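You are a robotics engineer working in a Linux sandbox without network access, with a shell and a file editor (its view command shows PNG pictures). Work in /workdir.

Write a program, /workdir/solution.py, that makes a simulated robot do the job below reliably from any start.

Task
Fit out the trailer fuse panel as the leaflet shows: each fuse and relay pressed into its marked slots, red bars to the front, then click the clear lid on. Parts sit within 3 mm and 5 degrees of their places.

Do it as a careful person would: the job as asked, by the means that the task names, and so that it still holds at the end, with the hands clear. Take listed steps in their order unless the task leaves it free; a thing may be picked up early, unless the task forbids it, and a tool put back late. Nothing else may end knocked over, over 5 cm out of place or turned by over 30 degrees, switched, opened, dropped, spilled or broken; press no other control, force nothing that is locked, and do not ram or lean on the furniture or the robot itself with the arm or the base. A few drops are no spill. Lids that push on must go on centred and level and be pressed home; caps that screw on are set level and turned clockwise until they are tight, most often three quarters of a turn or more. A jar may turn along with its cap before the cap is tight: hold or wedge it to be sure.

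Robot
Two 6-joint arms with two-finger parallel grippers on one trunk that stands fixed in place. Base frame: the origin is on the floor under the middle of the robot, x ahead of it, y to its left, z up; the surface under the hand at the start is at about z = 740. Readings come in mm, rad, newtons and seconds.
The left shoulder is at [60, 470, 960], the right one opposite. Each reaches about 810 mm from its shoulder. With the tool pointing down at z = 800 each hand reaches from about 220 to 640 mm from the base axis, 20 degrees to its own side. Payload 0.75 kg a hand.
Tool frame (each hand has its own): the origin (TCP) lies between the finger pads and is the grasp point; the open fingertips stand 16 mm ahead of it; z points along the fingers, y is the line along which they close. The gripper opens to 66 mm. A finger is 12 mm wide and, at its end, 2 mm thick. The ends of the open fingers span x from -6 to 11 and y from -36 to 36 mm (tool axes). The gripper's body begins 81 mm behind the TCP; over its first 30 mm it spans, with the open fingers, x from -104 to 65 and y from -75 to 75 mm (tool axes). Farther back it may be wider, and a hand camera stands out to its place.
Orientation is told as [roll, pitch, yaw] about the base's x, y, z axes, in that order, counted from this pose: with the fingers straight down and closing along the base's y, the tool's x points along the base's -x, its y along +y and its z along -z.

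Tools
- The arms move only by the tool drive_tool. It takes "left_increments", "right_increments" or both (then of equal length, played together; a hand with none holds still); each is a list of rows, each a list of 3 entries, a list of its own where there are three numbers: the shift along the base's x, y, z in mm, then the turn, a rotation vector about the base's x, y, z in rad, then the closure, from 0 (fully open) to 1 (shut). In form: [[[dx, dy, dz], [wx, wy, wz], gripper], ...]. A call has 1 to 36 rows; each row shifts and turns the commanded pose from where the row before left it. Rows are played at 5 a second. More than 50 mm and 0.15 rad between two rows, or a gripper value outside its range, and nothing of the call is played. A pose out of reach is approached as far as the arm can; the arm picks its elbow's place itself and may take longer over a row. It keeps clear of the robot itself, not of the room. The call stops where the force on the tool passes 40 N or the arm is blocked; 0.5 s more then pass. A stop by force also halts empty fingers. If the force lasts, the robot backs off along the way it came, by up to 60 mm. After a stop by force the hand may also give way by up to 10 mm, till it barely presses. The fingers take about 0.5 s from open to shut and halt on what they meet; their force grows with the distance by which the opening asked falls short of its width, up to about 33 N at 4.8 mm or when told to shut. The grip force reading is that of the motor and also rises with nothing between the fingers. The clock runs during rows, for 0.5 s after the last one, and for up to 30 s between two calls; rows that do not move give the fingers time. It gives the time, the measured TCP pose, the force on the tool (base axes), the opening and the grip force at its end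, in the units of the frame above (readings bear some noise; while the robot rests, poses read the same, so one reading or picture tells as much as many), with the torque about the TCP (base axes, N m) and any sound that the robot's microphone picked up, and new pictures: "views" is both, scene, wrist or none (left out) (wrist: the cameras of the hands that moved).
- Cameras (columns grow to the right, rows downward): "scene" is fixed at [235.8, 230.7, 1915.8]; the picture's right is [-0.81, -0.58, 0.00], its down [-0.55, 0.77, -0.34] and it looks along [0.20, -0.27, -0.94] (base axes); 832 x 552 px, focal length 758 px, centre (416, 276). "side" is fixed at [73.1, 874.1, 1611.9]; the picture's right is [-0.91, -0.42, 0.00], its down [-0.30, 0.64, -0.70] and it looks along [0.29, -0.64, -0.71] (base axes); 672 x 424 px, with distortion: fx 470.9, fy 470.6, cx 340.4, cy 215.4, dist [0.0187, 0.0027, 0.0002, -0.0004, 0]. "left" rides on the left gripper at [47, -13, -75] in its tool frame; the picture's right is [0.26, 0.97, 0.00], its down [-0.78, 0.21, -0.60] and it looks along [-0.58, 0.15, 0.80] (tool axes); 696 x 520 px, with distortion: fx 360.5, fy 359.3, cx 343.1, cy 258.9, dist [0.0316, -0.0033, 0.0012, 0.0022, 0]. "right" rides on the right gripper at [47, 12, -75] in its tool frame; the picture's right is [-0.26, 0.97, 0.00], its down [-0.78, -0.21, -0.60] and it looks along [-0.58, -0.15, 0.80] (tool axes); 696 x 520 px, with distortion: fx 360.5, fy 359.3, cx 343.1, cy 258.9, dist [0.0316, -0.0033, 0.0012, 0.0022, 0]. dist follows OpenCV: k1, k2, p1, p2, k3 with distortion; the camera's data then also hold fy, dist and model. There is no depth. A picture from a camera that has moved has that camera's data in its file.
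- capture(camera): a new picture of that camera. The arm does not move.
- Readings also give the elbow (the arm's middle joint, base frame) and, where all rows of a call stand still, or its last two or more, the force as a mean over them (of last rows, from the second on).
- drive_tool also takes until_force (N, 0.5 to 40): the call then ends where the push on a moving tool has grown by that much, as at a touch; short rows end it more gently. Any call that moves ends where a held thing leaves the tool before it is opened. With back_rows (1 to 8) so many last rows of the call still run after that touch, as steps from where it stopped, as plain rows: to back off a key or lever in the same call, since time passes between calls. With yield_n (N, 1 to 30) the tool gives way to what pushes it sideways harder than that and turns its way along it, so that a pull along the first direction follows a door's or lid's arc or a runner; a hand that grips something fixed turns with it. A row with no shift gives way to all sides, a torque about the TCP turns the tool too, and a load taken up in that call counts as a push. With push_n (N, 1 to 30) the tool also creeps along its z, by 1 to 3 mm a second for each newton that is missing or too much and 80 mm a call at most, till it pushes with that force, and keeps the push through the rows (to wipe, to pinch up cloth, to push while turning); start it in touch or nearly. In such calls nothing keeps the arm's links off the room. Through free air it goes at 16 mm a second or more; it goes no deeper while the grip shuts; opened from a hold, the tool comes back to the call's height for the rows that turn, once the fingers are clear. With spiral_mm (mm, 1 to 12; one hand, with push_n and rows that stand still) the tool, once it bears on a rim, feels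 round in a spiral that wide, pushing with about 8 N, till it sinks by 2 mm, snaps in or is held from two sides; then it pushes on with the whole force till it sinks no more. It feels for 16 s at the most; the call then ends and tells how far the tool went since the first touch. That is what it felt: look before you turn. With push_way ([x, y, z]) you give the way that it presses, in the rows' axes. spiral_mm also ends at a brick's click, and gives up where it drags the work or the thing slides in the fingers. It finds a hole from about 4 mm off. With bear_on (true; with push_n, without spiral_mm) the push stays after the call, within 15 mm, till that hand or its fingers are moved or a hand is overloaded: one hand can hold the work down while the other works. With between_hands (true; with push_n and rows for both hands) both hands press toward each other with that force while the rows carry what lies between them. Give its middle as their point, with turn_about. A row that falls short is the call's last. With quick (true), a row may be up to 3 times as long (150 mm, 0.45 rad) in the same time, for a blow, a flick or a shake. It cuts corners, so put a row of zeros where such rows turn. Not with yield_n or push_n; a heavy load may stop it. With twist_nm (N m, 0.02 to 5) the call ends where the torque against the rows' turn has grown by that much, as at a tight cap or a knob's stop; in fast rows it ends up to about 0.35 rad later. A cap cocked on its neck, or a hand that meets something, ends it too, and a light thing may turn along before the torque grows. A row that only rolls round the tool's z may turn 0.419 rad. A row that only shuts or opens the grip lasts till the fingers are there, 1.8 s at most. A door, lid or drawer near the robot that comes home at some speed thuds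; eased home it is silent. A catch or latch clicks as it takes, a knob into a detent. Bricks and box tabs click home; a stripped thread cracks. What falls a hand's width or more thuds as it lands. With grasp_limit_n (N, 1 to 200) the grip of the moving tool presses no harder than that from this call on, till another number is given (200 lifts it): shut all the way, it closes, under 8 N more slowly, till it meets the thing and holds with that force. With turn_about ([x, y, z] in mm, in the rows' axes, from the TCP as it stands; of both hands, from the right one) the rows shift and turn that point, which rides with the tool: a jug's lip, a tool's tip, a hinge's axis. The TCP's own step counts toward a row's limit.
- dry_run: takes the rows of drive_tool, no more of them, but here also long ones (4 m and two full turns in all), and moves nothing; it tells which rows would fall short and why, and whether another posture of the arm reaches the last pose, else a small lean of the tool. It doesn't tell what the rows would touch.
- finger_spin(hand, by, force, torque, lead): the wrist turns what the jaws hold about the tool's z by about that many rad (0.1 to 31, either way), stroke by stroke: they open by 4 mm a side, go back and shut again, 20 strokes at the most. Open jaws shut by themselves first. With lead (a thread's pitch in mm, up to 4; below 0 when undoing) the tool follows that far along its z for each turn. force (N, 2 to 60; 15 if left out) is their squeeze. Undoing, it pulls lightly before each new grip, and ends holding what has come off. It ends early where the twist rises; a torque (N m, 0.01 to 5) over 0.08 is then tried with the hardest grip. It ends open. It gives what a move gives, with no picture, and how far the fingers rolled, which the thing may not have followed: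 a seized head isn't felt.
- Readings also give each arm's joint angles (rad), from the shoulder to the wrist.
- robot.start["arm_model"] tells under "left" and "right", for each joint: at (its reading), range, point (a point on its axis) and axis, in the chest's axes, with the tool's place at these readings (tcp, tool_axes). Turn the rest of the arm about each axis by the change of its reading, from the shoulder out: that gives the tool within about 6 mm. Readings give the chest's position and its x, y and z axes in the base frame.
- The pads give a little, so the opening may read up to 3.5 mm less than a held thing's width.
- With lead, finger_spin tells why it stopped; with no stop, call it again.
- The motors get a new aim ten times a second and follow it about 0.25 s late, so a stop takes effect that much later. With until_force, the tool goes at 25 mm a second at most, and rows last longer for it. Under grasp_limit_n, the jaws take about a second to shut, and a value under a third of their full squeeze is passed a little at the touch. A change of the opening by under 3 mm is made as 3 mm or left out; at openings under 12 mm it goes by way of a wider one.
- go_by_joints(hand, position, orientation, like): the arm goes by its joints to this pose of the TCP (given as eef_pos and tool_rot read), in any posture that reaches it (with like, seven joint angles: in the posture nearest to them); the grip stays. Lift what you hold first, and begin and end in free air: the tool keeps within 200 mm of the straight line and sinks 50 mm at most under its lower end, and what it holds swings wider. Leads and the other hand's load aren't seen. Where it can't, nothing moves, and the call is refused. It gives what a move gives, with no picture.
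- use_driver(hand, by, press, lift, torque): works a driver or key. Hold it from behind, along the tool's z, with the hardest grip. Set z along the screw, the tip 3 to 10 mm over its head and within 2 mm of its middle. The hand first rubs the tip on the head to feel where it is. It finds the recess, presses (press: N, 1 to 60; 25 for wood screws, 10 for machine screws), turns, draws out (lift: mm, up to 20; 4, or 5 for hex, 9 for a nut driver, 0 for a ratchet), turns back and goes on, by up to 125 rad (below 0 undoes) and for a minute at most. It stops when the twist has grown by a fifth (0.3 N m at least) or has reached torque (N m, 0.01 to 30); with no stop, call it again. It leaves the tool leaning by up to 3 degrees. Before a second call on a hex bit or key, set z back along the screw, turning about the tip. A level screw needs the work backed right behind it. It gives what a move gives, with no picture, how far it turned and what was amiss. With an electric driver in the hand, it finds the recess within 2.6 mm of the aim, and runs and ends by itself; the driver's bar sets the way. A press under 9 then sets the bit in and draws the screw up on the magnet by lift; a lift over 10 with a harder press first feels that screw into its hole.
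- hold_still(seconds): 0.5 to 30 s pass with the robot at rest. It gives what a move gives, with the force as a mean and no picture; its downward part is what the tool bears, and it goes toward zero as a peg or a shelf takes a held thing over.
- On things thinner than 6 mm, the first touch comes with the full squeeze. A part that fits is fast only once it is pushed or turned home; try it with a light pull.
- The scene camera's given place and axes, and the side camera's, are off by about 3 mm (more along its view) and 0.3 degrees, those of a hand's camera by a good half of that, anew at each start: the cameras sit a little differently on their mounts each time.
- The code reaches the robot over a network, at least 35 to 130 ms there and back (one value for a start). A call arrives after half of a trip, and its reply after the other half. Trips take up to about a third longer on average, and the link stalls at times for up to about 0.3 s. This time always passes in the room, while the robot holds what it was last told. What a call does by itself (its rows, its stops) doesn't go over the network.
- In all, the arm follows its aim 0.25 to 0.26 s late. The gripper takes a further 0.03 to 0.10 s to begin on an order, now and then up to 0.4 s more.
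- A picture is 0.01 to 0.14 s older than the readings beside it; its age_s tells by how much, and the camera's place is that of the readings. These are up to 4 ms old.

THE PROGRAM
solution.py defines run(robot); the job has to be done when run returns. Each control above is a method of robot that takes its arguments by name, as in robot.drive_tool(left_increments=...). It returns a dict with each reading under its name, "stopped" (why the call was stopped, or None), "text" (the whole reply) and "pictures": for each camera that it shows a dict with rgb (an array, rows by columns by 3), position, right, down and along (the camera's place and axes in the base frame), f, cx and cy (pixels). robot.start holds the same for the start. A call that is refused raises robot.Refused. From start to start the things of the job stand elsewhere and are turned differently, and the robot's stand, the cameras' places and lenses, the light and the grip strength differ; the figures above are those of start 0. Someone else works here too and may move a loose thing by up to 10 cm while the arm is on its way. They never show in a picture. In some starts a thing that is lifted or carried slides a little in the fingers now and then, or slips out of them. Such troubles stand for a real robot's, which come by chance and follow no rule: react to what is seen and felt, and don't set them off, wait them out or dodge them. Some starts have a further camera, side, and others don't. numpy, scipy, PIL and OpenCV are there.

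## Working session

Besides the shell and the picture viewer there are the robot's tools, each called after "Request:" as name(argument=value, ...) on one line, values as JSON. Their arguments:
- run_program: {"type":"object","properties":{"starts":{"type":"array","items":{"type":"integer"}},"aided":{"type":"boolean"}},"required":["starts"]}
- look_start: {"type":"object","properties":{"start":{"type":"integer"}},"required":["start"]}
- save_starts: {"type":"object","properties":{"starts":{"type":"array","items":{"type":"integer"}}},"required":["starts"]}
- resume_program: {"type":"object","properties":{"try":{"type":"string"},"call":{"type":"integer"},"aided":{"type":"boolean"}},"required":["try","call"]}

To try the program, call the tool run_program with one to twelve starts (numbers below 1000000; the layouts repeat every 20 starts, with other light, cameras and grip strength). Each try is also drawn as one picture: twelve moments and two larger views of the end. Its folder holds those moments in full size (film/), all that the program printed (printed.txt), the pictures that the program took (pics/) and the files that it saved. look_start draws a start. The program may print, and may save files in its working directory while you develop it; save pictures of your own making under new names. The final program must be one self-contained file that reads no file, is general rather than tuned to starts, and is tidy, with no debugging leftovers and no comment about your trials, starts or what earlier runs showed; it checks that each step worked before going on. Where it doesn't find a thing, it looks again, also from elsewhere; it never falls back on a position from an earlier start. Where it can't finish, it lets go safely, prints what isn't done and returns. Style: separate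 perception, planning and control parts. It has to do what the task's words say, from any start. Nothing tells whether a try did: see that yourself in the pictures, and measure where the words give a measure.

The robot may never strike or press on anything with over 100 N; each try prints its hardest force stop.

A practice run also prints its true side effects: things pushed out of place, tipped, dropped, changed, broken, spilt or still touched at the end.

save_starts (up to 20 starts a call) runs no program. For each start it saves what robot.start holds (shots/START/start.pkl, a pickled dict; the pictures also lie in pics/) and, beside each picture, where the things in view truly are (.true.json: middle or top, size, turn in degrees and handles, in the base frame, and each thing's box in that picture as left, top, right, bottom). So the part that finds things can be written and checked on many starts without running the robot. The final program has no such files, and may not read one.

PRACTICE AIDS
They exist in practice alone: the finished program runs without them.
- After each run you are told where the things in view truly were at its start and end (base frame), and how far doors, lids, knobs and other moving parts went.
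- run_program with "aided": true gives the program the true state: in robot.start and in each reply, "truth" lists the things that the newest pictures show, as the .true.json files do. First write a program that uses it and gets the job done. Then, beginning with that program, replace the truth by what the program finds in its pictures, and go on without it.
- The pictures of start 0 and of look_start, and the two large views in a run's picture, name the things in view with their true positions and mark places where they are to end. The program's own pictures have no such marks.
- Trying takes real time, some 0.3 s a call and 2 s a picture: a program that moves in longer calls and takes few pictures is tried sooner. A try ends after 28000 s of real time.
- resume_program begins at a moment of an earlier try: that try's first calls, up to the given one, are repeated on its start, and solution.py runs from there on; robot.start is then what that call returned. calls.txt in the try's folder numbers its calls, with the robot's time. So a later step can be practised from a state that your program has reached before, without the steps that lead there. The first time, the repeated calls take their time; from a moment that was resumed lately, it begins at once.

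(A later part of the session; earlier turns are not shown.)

```bash
cd /workdir; cat src/g_planning.py src/h_arm.py
```

```text
# ======================================================================================================================
# Planning
# ======================================================================================================================
JOINT_RANGE = np.array([[-2.9, -1.7, 0.5, -2.8, 0.25, -2.88], [2.9, 1.15, 2.95, 2.8, 2.1, 2.88]])
JOINT_COMFORT = np.array([0.3, 0.16, 0.3, 1.9, 0.55, 0.3])  # margins within which a posture counts as strained
LEANS = (-40, -30, -20, -10, 0, 10, 20, 30, 35, 40, 45, 50, 55, 60)
WRIST_REACH, TRAVEL_LEVEL, STROKE_HEIGHT = 595.0, 900.0, 40.0
REST_POSES = {"left": hand_pose((250, 520, 1010), 0), "right": hand_pose((250, -520, 1010), 0)}


def strain(side, pose):
    """How near the joints are to their limits; infinite for a pose that the arm can't work in."""
    joints = inverse(SHOULDERS[side], pose)
    margins = np.minimum(joints - JOINT_RANGE[0], JOINT_RANGE[1] - joints)
    return np.inf if margins.min() < 0 else float(np.sum(np.maximum(1 - margins / JOINT_COMFORT, 0) ** 2))


def within_reach(side, pose):
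    wrist = pose[:3, 3] - HAND_LENGTH * pose[:3, 2] - SHOULDERS[side]
    return shift(*wrist * min(WRIST_REACH / length(wrist) - 1, 0)) @ pose


class Obstacles:
    """The table and the hulls of things, for telling how far a hand keeps from them."""

    def __init__(self, scene, without=None, seated=()):
        poses = {thing: scene.panel.pose @ thing.seat if thing in seated else thing.pose for thing in scene.things(without)}
        bodies = [(solid, pose) for thing, pose in poses.items() for solid in thing.hull]
        self.points = np.vstack([np.empty((0, 3)), *(place(pose, solid.outline) for solid, pose in bodies)])
        self.planes = np.reshape([solid.planes @ invert(pose) for solid, pose in bodies], (-1, 6, 4))

    def distance(self, points):
        return (self.planes[..., :3] @ points.T + self.planes[..., 3:]).max(axis=1).min(initial=np.inf)

    def gap(self, bodies):
        """The least distance from (solid, pose) pairs."""
        corners = np.vstack([place(pose, solid.corners) for solid, pose in bodies])
        near = self.points[((self.points > corners.min(axis=0) - 60) & (self.points < corners.max(axis=0) + 60)).all(axis=1)]
        return min(corners[:, 2].min() - TABLE_HEIGHT, self.distance(corners),
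                   *(solid.distance(place(invert(pose), near)).min(initial=60) for solid, pose in bodies))

    def body_gap(self, side, tool):
        return self.gap([(solid, tool) for solid in HAND_BODIES[side]])

    def finger_gap(self, tool, opening):
        return self.gap([(FINGER, tool @ finger) for finger in finger_poses(opening)])

    def opening(self, tool, width):
        """How far to open round something so as to keep as clear of it as of its neighbours."""
        def room(play):
            return min(play, self.finger_gap(tool, width + 2 * play) + 1.5)

        return width + 2 * max((2.5, 4, 6, 9), key=lambda play: room(play) + 0.01 * play)


def route(side, start, goal, obstacles):
    """Poses that lead up, across and down to a goal, clear of the obstacles. The wrist's joints turn evenly."""
    shoulder = SHOULDERS[side]
    for level in max(TRAVEL_LEVEL, min(start[2, 3], goal[2, 3])) + np.arange(0, 201, 50):
        ends = [within_reach(side, raised(pose, max(level - pose[2, 3], 0))) for pose in (start, goal)]
        postures = np.linspace(*(inverse(shoulder, pose) for pose in ends), 9)
        across = [within_reach(side, frame(forward(shoulder, joints)[0][:3, :3], position))
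                  for joints, position in zip(postures, np.linspace(*(pose[:3, 3] for pose in ends), 9))]
        if min(obstacles.body_gap(side, pose) for pose in across) > 20:
            break
    return across + [goal]


def viewpoints(side, target, obstacles, count, nearest):
    """Poses from which a hand's camera sees a point, in postures as unlike one another as can be."""
    poses = []
    for yaw, lean in itertools.product(range(-120, 121, 20), (5, 20, 35, 50)):
        for distance in range(nearest, nearest + 161, 40):
            pose = hand_pose(target, yaw * DEG, lean * DEG) @ shift(0.2 * distance, 0, -distance)
            if strain(side, pose) < 0.8 and obstacles.body_gap(side, pose) > 40 and obstacles.finger_gap(pose, 66) > 50:
                poses.append((distance, pose))
                break
    if len(poses) < count:
        return []
    wrists = np.array([inverse(SHOULDERS[side], pose)[3:] * (1.5, 1.5, 1) for _, pose in poses])
    remoteness = np.array([distance / 120 for distance, _ in poses])
    chosen = [int(np.argmin(remoteness + np.linalg.norm(wrists - wrists.mean(axis=0), axis=1)))]
    while len(chosen) < count:
        novelty = np.linalg.norm(wrists[:, None] - wrists[chosen], axis=2).min(axis=1)
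        chosen.append(int(np.argmax(np.minimum(novelty, 1.3) / remoteness)))
    return [poses[index][1] for index in sorted(chosen, key=lambda index: wrists[index, 2])]


@dataclass(eq=False)
class Grasp:
    side: str
    tool: np.ndarray  # in the part's frame
    width: float
    cost: float = 0.0


@dataclass(eq=False)
class Place:
    """Where a part can be put: its seat, or a stopover at which to take hold of it anew."""
    carrier: Thing
    offset: np.ndarray
    slotted: bool = False
    final: bool = False
    onward: float = np.inf  # cost of the rest of the way to the seat

    pose = Thing.pose


class Planner:
    """Finds the cheapest way to bring one part to its seat. The parts in seated are taken to be in theirs by then."""

    STOPOVER_COST = 3.0

    def __init__(self, scene, part, seated=()):
        self.scene, self.part, self.seated = scene, part, seated
        self.obstacles = Obstacles(scene, part, seated)
        self.fallen = part.kind is not LID and tilt_of(part.pose) > 20 * DEG
        self.grasps = list(self.all_grasps())
        self.seats = [Place(scene.panel, part.seat @ turn(Z, yaw * DEG), True, True, yaw / 120) for yaw in part.kind.ways_round]
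        self.here = Place(part.carrier, part.offset)
        self.costs = {}

    def all_grasps(self):
        """Each has a cost for leaning, for taking little of the part, and for being like one that has failed."""
        kind = self.part.kind
        leans = sorted({*range(-165, 181, 15), *LEANS}) if self.fallen else LEANS
        reaches = ((0, 8), (0, 4), (0, 1), (0, -1)) if self.fallen else ((0, 8),) if kind is LID else ((0, 8), (4, 8))
        for side, (yaw, width), lean, (higher, depth) in itertools.product(SIDES, kind.widths.items(), leans, reaches):
            tool = hand_pose((0, 0, kind.hold + higher), yaw * DEG, lean * DEG) @ shift(-3, 0, depth - 16)
            failures = sum(failed.side == side and length(difference(failed.tool, tool)[3:]) < 8 * DEG
                           for failed in self.part.failed_grasps)
            yield Grasp(side, tool, width, min(((lean - 20) / 35) ** 2, 4) + 0.15 * higher + 0.2 * (8 - depth) + 0.7 * failures)

    def cost(self, grasp, where):
        """Of holding the part at a place."""
        if (grasp, where) not in self.costs:
            tool = where.pose @ grasp.tool
            cost = strain(grasp.side, tool)
            if cost < np.inf:
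                cost = max(cost, strain(grasp.side, raised(tool, 55)))
                margins = np.array([self.obstacles.body_gap(grasp.side, tool) - 7, self.obstacles.finger_gap(tool, grasp.width + 5)])
                cost += np.inf if margins.min() < 0 else 2 * np.sum(np.maximum(1 - margins / (20, 4), 0) ** 2)
            self.costs[grasp, where] = cost
        return self.costs[grasp, where]

    def best_place(self, grasp, places):
        choices = [(self.cost(grasp, where) + where.onward, where) for where in places if where.onward < np.inf]
        return min(choices, key=lambda choice: choice[0], default=(np.inf, None))

    def best_grasp(self, start, places):
        best = (np.inf, None)
        for grasp in self.grasps:
            cost = grasp.cost + self.cost(grasp, start)
            if cost < best[0]:
                best = min(best, (cost + self.best_place(grasp, places)[0], grasp), key=lambda choice: choice[0])
        return best

    @cached_property
    def stopovers(self):
        """A fuse stands loosely in another's slots, a relay on its blades, the lid on the table; a fallen part may lie."""
        scene, part = self.scene, self.part
        if part.kind is FUSE:
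            spare = [other for other in scene.parts
                     if other.kind is FUSE and not (other is part or other.carrier is scene.panel or other in self.seated)]
            places = [Place(scene.panel, pose, True) for other in spare for pose in yawed(other.seat, FUSE.ways_round)]
        else:
            places = self.flat_places(None, self.free_spots, [np.eye(4)])
        if part.kind is RELAY:
            places += self.flat_places(scene.panel, [shift(*spot) for spot in BARE_PANEL_SPOTS], [np.eye(4)])
        if self.fallen:
            places += self.flat_places(None, self.free_spots[:3], part.kind.lying)
        for goals in (self.seats, self.seats + places):
            for where in places:
                where.onward = self.STOPOVER_COST + self.best_grasp(where, goals)[0]
        return places

    def flat_places(self, carrier, spots, attitudes):
        corners = np.vstack([solid.corners for solid in self.part.hull])
        return [Place(carrier, pose @ raised(attitude, -place(attitude, corners)[:, 2].min()))
                for spot in spots for pose in yawed(spot, range(0, 360, 30)) for attitude in attitudes]

    @cached_property
    def free_spots(self):
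        """Spots of bare table with room for the part, as near as can be to both shoulders."""
        room = length(self.part.hull[0].corners[0, :2]) + 20
        spots = [spot for spot in self.scene.bare_spots(room) if self.obstacles.distance(np.r_[spot, TABLE_HEIGHT + 1][None]) > room]
        chosen = []
        for spot in sorted(spots, key=lambda spot: max(length(spot - shoulder[:2]) for shoulder in SHOULDERS.values())):
            if len(chosen) < 5 and all(length(spot - other) > 70 for other in chosen):
                chosen.append(spot)
        return [shift(*spot, TABLE_HEIGHT) for spot in chosen]

    def choose_grasp(self):
        """The grasp to begin with, or None if there is no way."""
        cost, grasp = self.best_grasp(self.here, self.seats)
        if cost > self.STOPOVER_COST + 1:
            cost, grasp = self.best_grasp(self.here, self.seats + self.stopovers)
        return grasp

    def choose_place(self, grasp):
        """Where to put the part that is held so, or None if nowhere will do."""
        cost, where = self.best_place(grasp, self.seats)
        if cost > self.STOPOVER_COST + 1:
            cost, where = self.best_place(grasp, self.seats + self.stopovers)
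        return where if cost < np.inf else None

    def any_place(self, grasp):
        """A place on the table at which to be rid of the part that is held so, or None."""
        places = self.flat_places(None, self.free_spots, [np.eye(4), *self.part.kind.lying])
        return min((where for where in places if self.cost(grasp, where) < np.inf), key=lambda where: self.cost(grasp, where), default=None)


def next_part(scene, parts):
    """Which of the parts of one step to fit next: the first of the first order that leaves a way for each of them."""
    @cache
    def has_way(part, seated):
        return Planner(scene, part, seated).choose_grasp() is not None

    for order in itertools.permutations(parts):
        if all(has_way(part, frozenset(order[:index])) for index, part in enumerate(order)):
            return order[0]
    return next((part for part in parts if has_way(part, frozenset())), parts[0])


# ======================================================================================================================
# Control: one arm
# ======================================================================================================================
class Arm:
    """Keeps track of the commanded pose (the aim), which the soft joints follow only roughly."""

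    STIFFNESS = np.array([250, 258, 250, 80, 83, 30]) * 1000.0  # of the joints, in N mm per rad
    STOPS = np.array([[-3.04, -1.8, 0.3, -3.04, 0.05, -3.04], [3.04, 1.217, 3.09, 3.04, 2.19, 3.04]])

    def __init__(self, robot, side, calibration):
        self.robot, self.side, self.calibration = robot, side, calibration
        self.shoulder = SHOULDERS[side]
        self.read(robot.start)
        self.aim = read_pose(robot.start, side)
        self.closure = 0.0
        self.clicked = False

    def read(self, reply):
        self.reply = reply
        self.joints = read_joints(reply, self.side)
        self.opening = reply[self.side + "_width"]
        self.force = np.array(reply.get(self.side + "_mean force", reply[self.side + "_ft_force"]), float)

    @property
    def pose(self):
        return self.calibration.tool(self.side, self.joints)

    @property
    def camera(self):
        return self.pose @ self.calibration.mount(self.side)

    def play(self, aims, views="none"):
        """Drives through aims, one a row."""
        for first in range(0, len(aims), 36):
            rows = []
            for aim in aims[first:first + 36]:
                aim = forward(self.shoulder, np.clip(inverse(self.shoulder, aim), *self.STOPS))[0]
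                step = difference(aim, self.aim)
                rows.append([step[:3].tolist(), step[3:].tolist(), self.closure])
                self.aim = aim
            try:
                self.read(self.robot.drive_tool(**{self.side + "_increments": rows}, views=views))
            except self.robot.Refused as refusal:
                self.aim = read_pose(self.reply, self.side)
                raise Trouble(f"a move of the {self.side} arm was refused: {refusal}") from None
            heard = " ".join(line for line in self.reply["text"].splitlines() if line.startswith("heard"))
            self.clicked |= "snap" in heard or "click" in heard
            if self.reply["stopped"] or "out of reach" in self.reply["text"]:
                self.aim = read_pose(self.reply, self.side)
                raise Trouble(f"the {self.side} arm was stopped: {self.reply['stopped'] or 'out of reach'}")

    def follow(self, aims, pace=25.0, rest=0):
        """Goes straight from aim to aim, at pace mm a row at most."""
        rows = [self.aim]
        for aim in aims:
            start, step = rows[-1], difference(aim, rows[-1])
            count = int(max(length(step[:3]) / pace, length(step[3:]) / 0.12)) + 1
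            rows += [advance(start, step * k / count) for k in range(1, count + 1)]
        self.play(rows[1:] + rows[-1:] * rest)

    def aim_for(self, pose):
        return forward(self.shoulder, self.calibration.joints_for(self.side, pose))[0]

    def travel(self, pose, obstacles):
        self.follow(route(self.side, self.aim, self.aim_for(pose), obstacles), 35)

    def rise(self, height):
        self.follow([raised(self.aim, height)], 10)

    def stroke(self, aim):
        """Rises and comes down on an aim, always alike, so that the joints' friction leaves the tool off it always alike."""
        top = raised(aim, STROKE_HEIGHT)
        sideways = np.array([-np.sin(self.joints[0]), np.cos(self.joints[0]), 0])
        self.follow([raised(self.aim, max(top[2, 3] - self.aim[2, 3], 0)), shift(*10 * sideways) @ top, top]
                    + [raised(aim, STROKE_HEIGHT * share) for share in (0.6, 0.3, 0.1, 0)], rest=1)

    def pressing(self, aim, force, point):
        """The aim at which a tool that bears on something at a point pushes straight down harder by force."""
        wrench = -force * np.r_[Z, np.cross(point - self.pose[:3, 3], Z)]
        yielding = wrench @ forward(self.shoulder, self.joints)[1] / self.STIFFNESS
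        return forward(self.shoulder, inverse(self.shoulder, aim) + yielding)[0]

    def grip(self, opening):
        self.closure = float(np.clip(1 - opening / 66, 0, 1))
        self.play([self.aim] * 4)

    def holds(self, width):
        return self.closure == 1 and -3.5 < self.opening - width < 1.5

    def look(self):
        self.play([self.aim], views="wrist")
        view = View(self.reply["pictures"][self.side], self.camera)
        for finger in finger_poses(self.opening + (3.6 if self.closure == 1 else 1)):
            view.cover(FINGER, self.pose @ finger)
        return view
```

```bash
cd /workdir; cat src/f_scene.py src/b1_things.py src/b2_robot.py
```

```text
# ======================================================================================================================
# Perception: what stands where
# ======================================================================================================================
class Trouble(Exception):
    """A step did not work."""


def hunt(view, things, poses, radius, count=1):
    """Searches widely, then closely. Gives the best few (score, pose) that lie apart, the best first."""
    reach = np.arange(-(radius // 170), radius // 170 + 1) * 170
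    rough = [search(view, things, [shift(dx, dy) @ pose for pose in poses], min(radius, 125), 0.22)
             for dx in reach for dy in reach if np.hypot(dx, dy) < radius + 60]
    found = []
    for _, pose in sorted(rough, key=lambda entry: -entry[0])[:2 + 3 * count]:
        for near, turns in ((20, range(-9, 10, 3)), (5, (-2, -1, 0, 1, 2))):
            score, pose = search(view, things, yawed(pose, turns), near, 0.5)
        found.append((score, pose))
    apart = []
    for score, pose in sorted(found, key=lambda entry: -entry[0]):
        if all(length((pose - other)[:2, 3]) > 55 for _, other in apart):
            apart.append((score, pose))
    return apart[:count]


def on_table(shape, width, depth):
    return [(ground(width, depth, TABLE), np.eye(4)), (shape, np.eye(4))]


def find_panel(view):
    """Its pose, or None."""
    facing_robot = shift(450, 0, TABLE_HEIGHT + PANEL_HEIGHT) @ turn(Z, -90 * DEG)
    things = [(ground(230, 160, TABLE), shift(0, 8, -PANEL_HEIGHT)), (PANEL, np.eye(4))]
    score, pose = hunt(view, things, yawed(facing_robot, range(-45, 46, 15)), 340)[0]
    print('   panel score', score)  # dbg
    return pose if score > 0.5 else None


def find_leaflet(view, panel):
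    """Its pose; if it isn't seen, it is taken to stand close behind the panel."""
    behind = panel @ shift(0, 130, -PANEL_HEIGHT)
    things = [(ground(490, 100, TABLE), shift(y=20)), (SHEET, SHEET_POSE)]
    score, pose = hunt(view, things, yawed(behind, range(-30, 31, 6)), 160)[0]
    return pose if score > 0.35 else behind


def find_lid(view, lid, panel):
    """Its pose on the table, or None."""
    things = on_table(lid.shape, 184, 112)
    top = [(ground(150, 80, SMOKE), shift(z=40.7)), (Shape(lid.shape.solids[2:]), np.eye(4))]

    def merit(score, pose):
        return score + search(view, top, [pose], 5, 0.5)[0] + align(view, lid.shape, pose, [3, 3, 1, 0.002, 0.002, 0.02], 3).share

    if lid.offset is not None:
        score, pose = search(view, things, yawed(lid.pose, (-2, 0, 2)), 8, 0.5)
        if merit(score, pose) > 1.55:
            return pose
    choices = hunt(view, things, yawed(panel @ shift(z=-PANEL_HEIGHT), range(-90, 90, 15)), 340, 6)
    best, pose = max(((merit(*choice), choice[1]) for choice in choices), key=lambda choice: choice[0])
    print('   lid merit', best)  # dbg
    return pose if best > 1.5 else None


def colour_at(view, pose, points):
    return np.log(np.median(sample(view.rgb, view.project(place(pose, points))[None])[0], axis=0) + 10)


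def sort_out(view, block, parts):
    """Tells which of the parts stands in which pocket of a block. Gives how badly that fits, and their poses in its frame."""
    kind, top = parts[0].kind, parts[0].hull[0].corners.max(axis=0)
    wood = colour_at(view, block, [(x, y, BLOCK_HEIGHT) for x in (-23, 23) for y in range(-80, 81, 10)])
    face = np.array([(x, y, 1) for x in np.linspace(-0.8, 0.8, 9) for y in (-0.4, 0, 0.4)]) * top
    costs, poses = np.zeros((len(parts), len(parts))), {}
    for (i, part), (j, y) in itertools.product(enumerate(parts), enumerate(kind.pockets)):
        pocket = block @ shift(0, y, BLOCK_HEIGHT)
        turns = range(0, 360, 90) if kind is RELAY else (0,)
        score, pose = search(view, [(ground(50, 42, WOOD), np.eye(4)), (part.shape, np.eye(4))], yawed(pocket, turns), 3, 1)
        error = colour_at(view, pose, face) - wood - np.log((part.colour + 10) / (np.array(WOOD) + 10))
        costs[i, j] = length(error - 0.5 * error.mean()) + 1 - score
        poses[i, j] = shift(0, y, BLOCK_HEIGHT) @ frame((invert(block) @ pose)[:3, :3])
    chosen = list(zip(*linear_sum_assignment(costs)))
    return np.mean([costs[pair] for pair in chosen]), [poses[pair] for pair in chosen]


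def find_block(view, panel, parts):
    """The pose of the block that holds all these parts, and their poses in its frame; or None and no poses."""
    colour = np.mean([part.colour for part in parts], axis=0)
    stand_in = Shape([Solid(parts[0].hull[0].corners, colour)], 50)
    things = on_table(BLOCK, 96, 226) + [(stand_in, shift(0, y, BLOCK_HEIGHT)) for y in parts[0].kind.pockets]
    choices = []
    for score, pose in hunt(view, things, yawed(panel @ shift(z=-PANEL_HEIGHT), range(-90, 90, 12)), 400, 3):
        misfit, pockets = sort_out(view, pose, parts)
        choices.append((score - 0.5 * misfit, pose, pockets))
    merit, pose, pockets = max(choices, key=lambda choice: choice[0])
    print('   block merit', merit)  # dbg
    return (pose, pockets) if merit > 0 else (None, [])


def follow_block(view, block, parts):
    """The pose of a block that may have been moved, with these parts still in it."""
    things = on_table(BLOCK, 96, 226) + [(part.shape, part.offset) for part in parts]
    score, pose = search(view, things, yawed(block.pose, (-4, -2, 0, 2, 4)), 12, 0.5)
    other_score, other_pose = hunt(view, things, yawed(block.pose, range(-84, 85, 12)), 125)[0]
    print('   follow', block.name, round(score, 2), round(other_score, 2), to_vector(invert(block.pose) @ other_pose) * D6)  # dbg
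    return other_pose if other_score > score + 0.05 else pose


def traces(before, after, part):
    """Pixels, round where a part was lost, at which something of its colour has appeared; the clearest first."""
    old, new = (cv2.blur(view.rgb, (3, 3)) for view in (before, after))
    change = np.log((new + 20) / (old + 20))
    change = np.linalg.norm(change - np.median(change, axis=(0, 1)), axis=2)
    own, table, wood = (likeness(new, colour) for colour in (part.colour, TABLE, WOOD))
    clarity = cv2.GaussianBlur(np.clip(change / 0.2 - 0.4, 0, 1) * own ** 2 / (own + table + wood + 1e-6), (0, 0), 6)
    below = np.r_[part.pose[:2, 3], TABLE_HEIGHT]
    clarity *= np.exp(-(np.linalg.norm(np.indices(after.size).T - after.project(below), axis=2) / after.scale_at(below) / 330) ** 4)
    pixels = []
    while len(pixels) < 3 and clarity.max() > 0.03:
        pixels.append(cv2.minMaxLoc(clarity)[3])
        cv2.circle(clarity, pixels[-1], 22, 0, -1)
    return pixels


def shows_red_bar(view, relay):
    """Whether a relay's top is redder at the bar than along its other three sides."""
    bar = relay.shape.solids[-1].marks[0][0].mean(axis=0) + np.outer((-5, 0, 5), X)
    redness = [red - max(green, blue) for red, green, blue in (colour_at(view, pose, bar) for pose in yawed(relay.pose, range(0, 360, 90)))]
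    return redness[0] > max(redness[1:]) + 0.2


class Scene:
    """What the robot knows of the things on the table."""

    def __init__(self, calibration):
        self.calibration = calibration
        self.parts = make_parts()
        self.lid = self.parts[-1]
        self.panel = Thing("the panel", PANEL, PANEL_HULL, calibration)
        self.leaflet = Thing("the leaflet", None, LEAFLET_HULL)
        self.blocks = {kind: Thing(f"the {name} block", BLOCK, BLOCK.solids) for kind, name in ((RELAY, "relay"), (FUSE, "fuse"))}
        self.overview = None  # the scene camera's latest view
        self.orderly_view = None  # its latest with no part lost
        self.anchor = None  # the panel's pose as that camera has it
        self.random = np.random.default_rng(0)

    def things(self, without=None):
        everything = [self.panel, self.leaflet, *self.blocks.values(), *self.parts]
        return [thing for thing in everything if thing.offset is not None and thing is not without]

    def missing(self):
        return [thing for thing in (self.panel, *self.blocks.values(), self.lid) if thing.offset is None]

    def screens(self, without=None):
        """The (shape, pose) pairs that may hide something from a hand's camera."""
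        return [(thing.shape, thing.pose) for thing in self.things(without) if thing is not self.leaflet]

    def survey(self, picture):
        """Brings the things' places up to date from the scene camera's picture."""
        view = self.overview = View(picture)
        if not any(part.lost for part in self.parts):
            self.orderly_view = view
        if self.panel.offset is None:
            self.find_missing(view)
            self.anchor = self.calibration.first_panel
            return
        if self.anchor is not None:
            view.pose = self.panel.pose @ invert(self.anchor) @ view.pose
        self.leaflet.offset = find_leaflet(view, self.panel.pose)
        for block in self.blocks.values():
            if block.offset is not None:
                block.offset = follow_block(view, block, [part for part in self.parts if part.carrier is block])
        if self.lid.offset is not None and self.lid.carrier is None and not self.lid.lost:
            pose = find_lid(view, self.lid, self.panel.pose)
            self.lid.offset = self.lid.offset if pose is None else pose
        self.find_missing(view)

    def find_missing(self, view):
        """Looks in a wide view for what has not been found yet."""
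        if self.panel.offset is None:
            self.calibration.first_panel = find_panel(view)
            if self.calibration.first_panel is None:
                return
            self.panel.offset = np.eye(4)
            self.leaflet.offset = find_leaflet(view, self.panel.pose)
        for kind, block in self.blocks.items():
            if block.offset is None:
                parts = [part for part in self.parts if part.kind is kind]
                block.offset, pockets = find_block(view, self.panel.pose, parts)
                for part, pocket in zip(parts, pockets):
                    part.carrier, part.offset = block, pocket
        if self.lid.offset is None:
            self.lid.offset = find_lid(view, self.lid, self.panel.pose)

    def hiding_places(self, part):
        """Clouds of poses among which to seek a lost part, the likeliest first."""
        view, middle, count = self.overview, part.shape.middle, 24000
        if part.kind is LID:
            for pose in (part.pose, find_lid(view, part, self.panel.pose)):
                if pose is not None:
                    fallen = np.repeat([raised(pose, TABLE_HEIGHT + 18 - pose[2, 3])], count, axis=0)
                    yield scattered(fallen, middle, (22, 22, 12), (0.15, 0.15, 0.2), self.random)
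            return
        attitudes = [turn(Z, yaw * DEG) @ attitude @ shift(z=-12)
                     for yaw in range(0, 360, 5) for attitude in (np.eye(4), turn(X, np.pi), *ON_A_SIDE)]
        for pixel in [*traces(self.orderly_view, view, part), view.project(place(part.pose, middle))]:
            poses = self.random.choice(attitudes, count)
            poses[:, :3, 3] += np.linspace(*(view.on_level(pixel, TABLE_HEIGHT + height) for height in (2, 55)), count)
            yield scattered(poses, middle, 5, self.random.choice([0.03, 0.03, 0.3], (count, 1)), self.random)

    def recognise(self, views, part, poses):
        """Seeks a lost part near these poses, in views from several sides."""
        score, pose = narrow_down([*views, self.overview], part.shape, poses, 2 if part.kind is LID else 1, self.random)
        print('   recognise', round(score, 2), pose[:3, 3], round(tilt_of(pose) / DEG))  # dbg
        for view in views: snap(view, [(part.shape, pose)], 'seek%d' % views.index(view))  # dbg
        taken = part.kind is not LID and any(length(place(other.pose, other.shape.middle) - place(pose, part.shape.middle)) < 10
                                             for other in self.parts if other.kind is part.kind and other is not part)
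        if score > 0.35 and not taken:
            on_panel = PANEL_HULL[-1].distance(place(invert(self.panel.pose), pose[:3, 3])) < 3
            part.rest_on(self.panel if on_panel else None, pose)
            part.lost = False

    def bare_spots(self, radius):
        """Places near the panel round which the scene camera sees nothing but table."""
        steps = np.arange(-350, 351, 5)
        grid = np.dstack([*np.meshgrid(*(steps + centre for centre in self.panel.pose[:2, 3])), np.full((len(steps),) * 2, TABLE_HEIGHT)])
        pixels = self.overview.project(grid)
        tones = np.log(sample(cv2.blur(self.overview.rgb, (3, 3)), pixels) + 10)
        beside_panel = tones[np.abs(steps) > 110][:, np.abs(steps) < 60]
        change = tones - np.median(beside_panel, axis=(0, 1))
        brightness = change.mean(axis=2)
        bare = (np.linalg.norm(change - brightness[..., None], axis=2) < 0.09) & (brightness > -0.45)
        bare &= ((pixels > 0) & (pixels < self.overview.size)).all(axis=2)
        room = 5 * cv2.distanceTransform(bare.astype(np.uint8), cv2.DIST_L2, 5)
        return grid[::2, ::2, :2][room[::2, ::2] > radius]

    def see_panel(self, arm, view):
        before = self.panel.pose  # dbg
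        match = self.calibration.observe(arm.side, arm.joints, view, self.screens(self.panel))
        print('   panel', match and (round(match.share, 2), match.count, to_vector(invert(before) @ match.pose) * D6))  # dbg
        snap(view, [(PANEL, self.panel.pose)], 'panel')  # dbg
        return match is not None

    def locate(self, view, part, doubt):
        """Measures where a resting part is in a hand's view; doubt is how far off its known place may well be."""
        guess, size = part.pose, length(part.hull[0].corners[0, :2])
        tilt = 0.008 if tilt_of(guess) < 2 * DEG else 0.03
        spread = [doubt, doubt, 0.8 if part.carrier is not None else 1.5, tilt, tilt, 0.015 + 0.1 * doubt / size]
        screens = [screen for screen in self.screens(part) if doubt < 3 or screen[0] is BLOCK]
        match = find(view, part.shape, guess, spread, screens, guess[:3, :3])
        print('   locate', round(match.share, 2), match.count, to_vector(invert(guess) @ match.pose) * D6)  # dbg
        snap(view, [(part.shape, match.pose)], 'locate', guess)  # dbg
        if match.share < part.kind.plainness:
            raise Trouble(f"{part.name} is not where it was")
        if part.carrier in self.blocks.values():
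            part.carrier.offset = shift(*(match.pose - guess)[:2, 3]) @ part.carrier.pose
        part.rest_on(part.carrier, match.pose)

    def identify(self, view, part):
        """Locates a part before it is taken, and makes sure that it is the right one, the right way round."""
        guess = part.pose
        self.locate(view, part, 7)
        if part.carrier in self.blocks.values() and length((part.pose - guess)[:2, 3]) > 7 + 3 * len(part.failed_grasps):
            raise Trouble(f"{part.carrier.name} has been moved")
        if part.kind is RELAY and tilt_of(part.pose) < 20 * DEG and not shows_red_bar(view, part):
            raise Trouble(f"the red bar of {part.name} is not where it was")

    def measure_hold(self, view, part, as_taken):
        """Measures how a part sits in the hand, given its pose in the camera's frame when it was taken. Gives how far it has sunk.

        It can slide and turn only in the plane of the pads, and mostly slides up or down.
        """
        guess = view.pose @ as_taken
        across = unit(np.cross(part.carrier.pose[:3, 1], Z))
        axes = np.array([across, np.cross(Z, across), Z]) @ guess[:3, :3]
        for pitch, allowance in ((0.02, 0), (0.1, 0.1)):
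            match = find(view, part.shape, guess, [2.5, 1.5, 6, 0.007, pitch, 0.007], self.screens(part), axes)
            print('   hold', round(match.share, 2), match.count, to_vector(invert(guess) @ match.pose) * D6)  # dbg
            snap(view, [(part.shape, match.pose)], 'hold', guess)  # dbg
            if match.share >= part.kind.plainness - allowance:
                part.rest_on(part.carrier, match.pose)
                return guess[2, 3] - match.pose[2, 3]
        raise Trouble(f"{part.name} has moved in the fingers")


# ======================================================================================================================
# The things of the job
# ======================================================================================================================
# Their frames have x to the right, y to the back and z up. The origin is the middle of the face that a thing sits on;
# the panel's is the middle of its top.
TABLE_HEIGHT, PANEL_HEIGHT, BLOCK_HEIGHT = 740.0, 30.0, 20.0
TABLE, WOOD, STEEL, BRASS, SMOKE = (180, 158, 136), (138, 103, 76), (150, 152, 160), (190, 155, 80), (120, 113, 103)
BLACK, DARK, WHITE, BAR_RED, TIN = (15, 15, 15), (58, 57, 58), (215, 210, 200), (205, 55, 55), (195, 195, 195)

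# In the leaflet's order: each part's place along its row, and its colour.
RELAYS = {"TAIL": (52, (220, 215, 212)), "STOP": (0, (58, 85, 170)), "TURN": (-52, (135, 135, 143))}
FUSES = {"50": (57, (200, 55, 55)), "40": (19, (220, 115, 50)), "30": (-19, (64, 155, 88)), "20": (-57, (215, 180, 50))}
RELAY_ROW, FUSE_ROW = 24.0, -21.0
RELAY_BLADES = ((-8.8, 0, False), (8.8, 0, False), (0, -7.2, False), (0, 8.85, True))
FUSE_BLADES = (-6.6, 6.6)
BARE_PANEL_SPOTS = ((-38, -15), (0, -15), (38, -15))


@dataclass(eq=False)
class Kind:
    """How a sort of part is held and put in."""
    widths: dict  # between the pads, for each yaw of the hand in the part's frame
    hold: float  # height of the place to hold it by
    blades: float  # how far they reach below the origin
    travel: float  # from the first touch of the slots to home
    hovers: tuple  # heights above that touch at which to take aim
    ways_round: tuple  # yaws in which it fits
    pockets: tuple = ()  # places along its wooden block
    lying: tuple = ()  # attitudes in which it lies on a side
    plainness: float = 0.55  # the least share of its edges that a picture of it shows


ON_A_SIDE = tuple(turn(axis, angle * DEG) for axis in (X, Y) for angle in (90, -90))
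RELAY = Kind({0: 27.3, 90: 27.3, 180: 27.3, 270: 27.3}, 15.0, 11.0, 11.0, (14, 8), (0,), (-64, 0, 64), ON_A_SIDE)
FUSE = Kind({0: 8.9, 90: 29.2, 180: 8.9, 270: 29.2}, 13.0, 12.7, 12.7, (14, 8), (0, 180), (-69, -23, 23, 69), ON_A_SIDE[:2])
LID = Kind({0: 11.5, 180: 11.5}, 53.0, 0.0, 8.0, (40, 33, 8), (0, 180), plainness=0.45)


@dataclass(eq=False)
class Thing:
    name: str
    shape: Shape
    hull: list  # plain boxes round it, to keep clear of
    carrier: object = None  # the block, panel or arm that bears it; None for the table
    offset: np.ndarray = None  # its pose in its carrier's frame; None while it is not found

    @property
    def pose(self):
        return self.offset if self.carrier is None else self.carrier.pose @ self.offset

    def rest_on(self, carrier, pose):
        self.carrier, self.offset = carrier, pose if carrier is None else invert(carrier.pose) @ pose


@dataclass(eq=False)
class Part(Thing):
    kind: Kind = None
    seat: np.ndarray = None  # in the panel's frame
    fast: bool = False
    lost: bool = False  # then its pose is only the last one known
    failed_grasps: list = field(default_factory=list)

    @property
    def colour(self):
        return self.shape.solids[-1].colour


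def box(width, depth, bottom, top, colour=BLACK, marks=(), bevel=0.0, at=(0, 0), **options):
    return Solid(box_corners(width, depth, bottom, top, bevel, at), colour, marks, **options)


def blade(x, y, across, width, reach, metal):
    """A flat blade with a tapered end; across tells whether its width runs along x."""
    half_outline = ((width / 2, 0), (width / 2, 1.5 - reach), (width / 2 - 1.2, -reach))
    return Solid([(x + (side * w if across else t), y + (t if across else side * w), z)
                  for w, z in half_outline for side in (-1, 1) for t in (-0.4, 0.4)], metal)


def make_relay(name, x, colour):
    blades = [blade(*where, 6.3, RELAY.blades, BRASS) for where in RELAY_BLADES]
    body = [box(28, 28, 0, 2.8, (40, 38, 38), bevel=0.5),
            box(27.3, 27.3, 3, 25.9, colour, [(0, -9.5, 22.1, 5.05, BAR_RED)], bevel=0.8)]
    hull = [box(28, 28, 0, 26), box(19, 20, -RELAY.blades, 0)]
    return Part(f"the {name} relay", Shape(blades + body, 1.5), hull, kind=RELAY, seat=shift(x, RELAY_ROW))


def make_fuse(name, x, colour):
    blades = [blade(dx, 0, True, 8, FUSE.blades, TIN) for dx in FUSE_BLADES]
    body = [box(28.1, 7.8, 0, 20, colour, bevel=0.8), box(29.2, 8.9, 18, 21.6, colour, bevel=0.4)]
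    hull = [box(29.2, 8.9, 0, 21.6), box(21.2, 1, -FUSE.blades, 0)]
    return Part(f"the {name} A fuse", Shape(blades + body, 1.0), hull, kind=FUSE, seat=shift(x, FUSE_ROW))


def make_lid():
    shape = Shape([box(162.3, 90, 0, 0.01, SMOKE, clear=True), box(168.4, 96.2, 0, 40.7, SMOKE, clear=True),
                   box(59.7, 11.5, 40.7, 59.2, DARK, bevel=1.05)], 3.0)
    return Part("the lid", shape, [box(178, 106, 0, 44), box(70, 22, 41, 62)], kind=LID, seat=shift(z=-LID.travel))


def make_parts():
    """In the order in which they go on."""
    return ([make_relay(name, *data) for name, data in RELAYS.items()]
            + [make_fuse(name, *data) for name, data in FUSES.items()] + [make_lid()])


def panel_shape():
    marks, slots = [], []
    for x, colour in RELAYS.values():
        marks.append((x, 1.7, 30, 11, colour))
        slots += [(x + dx, RELAY_ROW + dy, *((9.4, 3.9) if across else (3.9, 9.4))) for dx, dy, across in RELAY_BLADES]
    for x, colour in FUSES.values():
        marks.append((x, -35.35, 24, 12, colour))
        slots += [(x + dx, FUSE_ROW, 11.1, 3.9) for dx in FUSE_BLADES]
    for x, y, width, depth in slots:
        marks += [(x, y, width, depth, WHITE), (x, y, width - 2, depth - 2, BLACK)]
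    return Shape([box(200, 130, -30, -27, STEEL, at=(0, 8), outlined=False), box(170, 98, -27, -10, DARK, outlined=False),
                  box(159, 87, -10, 0, DARK, marks, outlined=False)], 2.5)


def ground(width, depth, colour):
    """A patch of what a thing stands on, to match it against."""
    return Shape([box(width, depth, -0.1, 0, colour)], 50)


PANEL = panel_shape()
PANEL_HULL = [box(200, 130, -30, -22, at=(0, 8)), box(170, 118, -27, -8, at=(0, 10)), box(159, 87, -10, 0)]
BLOCK = Shape([box(60, 190, 0, BLOCK_HEIGHT, WOOD)], 6)
SHEET_PRINT = ((-50, 133, 294, 22, 120), (-135, 54, 100, 50, 55), (3, 34, 100, 55, 115), (140, 41, 100, 55, 115),
               (-135, -96, 95, 55, 130), (0, -79, 100, 62, 80), (137, -84, 122, 74, 95))
SHEET = Shape([box(420, 297, -1, 0, (205, 205, 205), [(*where, (grey,) * 3) for *where, grey in SHEET_PRINT])], 20)
SHEET_POSE = turn(X, 57 * DEG) @ shift(y=148.5)  # from the middle of its lower edge
LEAFLET_HULL = [Solid([(x, y, z) for x in (-215, 215) for y, z in ((-4, 0), (168, 270), (200, 270), (200, 0))])]


# ======================================================================================================================
# The robot
# ======================================================================================================================
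ELBOW_OFFSET, UPPER_ARM, FOREARM, HAND_LENGTH = 59.55, 300.0, 300.0, 199.75
SIDES = ("left", "right")
SHOULDERS = {"left": np.array([60.0, 470.0, 960.0]), "right": np.array([60.0, -470.0, 960.0])}
POINTING_DOWN = frame(np.diag([-1.0, 1.0, -1.0]))


def about_z(angle):
    c, s = np.cos(angle), np.sin(angle)
    return np.array([[c, -s, 0], [s, c, 0], [0, 0, 1.0]])


def about_y(angle):
    c, s = np.cos(angle), np.sin(angle)
    return np.array([[c, 0, s], [0, 1, 0], [-s, 0, c]])


def forward(shoulder, joints):
    """Tool pose and Jacobian for the joints waist, shoulder, elbow, roll, pitch and spin."""
    turret = about_z(joints[0])
    upper = turret @ about_y(joints[1])
    fore = upper @ about_y(joints[2])
    rolled = fore @ about_z(joints[3])
    tool = rolled @ about_y(joints[4]) @ about_z(joints[5])
    elbow = shoulder + upper @ (ELBOW_OFFSET, 0, UPPER_ARM)
    wrist = elbow + FOREARM * fore[:, 2]
    tip = wrist + HAND_LENGTH * tool[:, 2]
    axes = np.array([Z, turret[:, 1], turret[:, 1], fore[:, 2], rolled[:, 1], tool[:, 2]])
    pivots = np.array([shoulder, shoulder, elbow, wrist, wrist, wrist])
    return frame(tool, tip), np.c_[np.cross(axes, tip - pivots), axes].T


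def inverse(shoulder, pose):
    """Joints for a tool pose; a pose out of reach gives the stretched arm."""
    wrist = pose[:3, 3] - HAND_LENGTH * pose[:3, 2] - shoulder
    upper, kink = np.hypot(ELBOW_OFFSET, UPPER_ARM), np.arctan2(ELBOW_OFFSET, UPPER_ARM)
    bend = np.arccos(np.clip((wrist @ wrist - upper ** 2 - FOREARM ** 2) / (2 * upper * FOREARM), -1, 1))
    waist = np.arctan2(wrist[1], wrist[0])
    lift = (np.arctan2(np.hypot(*wrist[:2]), wrist[2]) - kink
            - np.arctan2(FOREARM * np.sin(bend), upper + FOREARM * np.cos(bend)))
    hand = (about_z(waist) @ about_y(lift + bend + kink)).T @ pose[:3, :3]
    return np.array([waist, lift, bend + kink, np.arctan2(hand[1, 2], hand[0, 2]),
                     np.arccos(np.clip(hand[2, 2], -1, 1)), np.arctan2(hand[2, 1], -hand[2, 0])])


def hand_pose(position, yaw, lean=0.0):
    """The tool pointing down, turned by yaw, and leaning back toward its camera by lean."""
    return shift(*position) @ turn(Z, yaw) @ turn(Y, -lean) @ POINTING_DOWN


def read_pose(reply, side):
    rotation = Rotation.from_euler("xyz", reply[side + "_tool_rot"]).as_matrix()
    return frame(rotation, reply[side + "_eef_pos"]) @ POINTING_DOWN


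def read_joints(reply, side):
    """The joint readings, refined by the finer reading of the tool's position."""
    joints = np.array(reply[side + "_joint angles"])[[0, 1, 3, 4, 5, 6]] * ([-1, 1, 1, -1, 1, -1] if side == "left" else 1)
    pose, jacobian = forward(SHOULDERS[side], joints)
    weighted = jacobian.T / np.square([0.12] * 3 + [0.002] * 3)
    error = difference(read_pose(reply, side), pose)
    return joints + np.linalg.solve(weighted @ jacobian + np.eye(6) / 0.0006 ** 2, weighted @ error)


FINGER = Solid([(x, y, z) for *xs, y, z in ((-2.7, 9.3, 0, 16), (-2.7, 9.3, 2.5, 16), (-26, 10, 0, -46), (-26, 27, 14, -46),
                                            (-26, 27, 27, -46), (-22, 10, 0, -72), (-22, 22, 27, -72)) for x in xs])
# The camera on its stalk, the rail that the fingers run on, the bracket opposite the camera, and the wrist.
HAND_BODIES = {side: [Solid([(x, sign * y, z) for x, z in ((22, -80), (54, -71), (65, -82), (54, -94), (22, -94)) for y in (0, 24)]),
                      box(46, 152, -96, -72), box(96, 58, -140, -94, at=(-66, 0)), box(70, 76, -230, -96)]
               for side, sign in (("left", -1), ("right", 1))}


def finger_poses(opening):
    """Where the two fingers are in the tool's frame; one is the other's mirror image."""
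    return [frame(np.diag([1, sign, 1]), (0, sign * opening / 2, 0)) for sign in (1, -1)]
```

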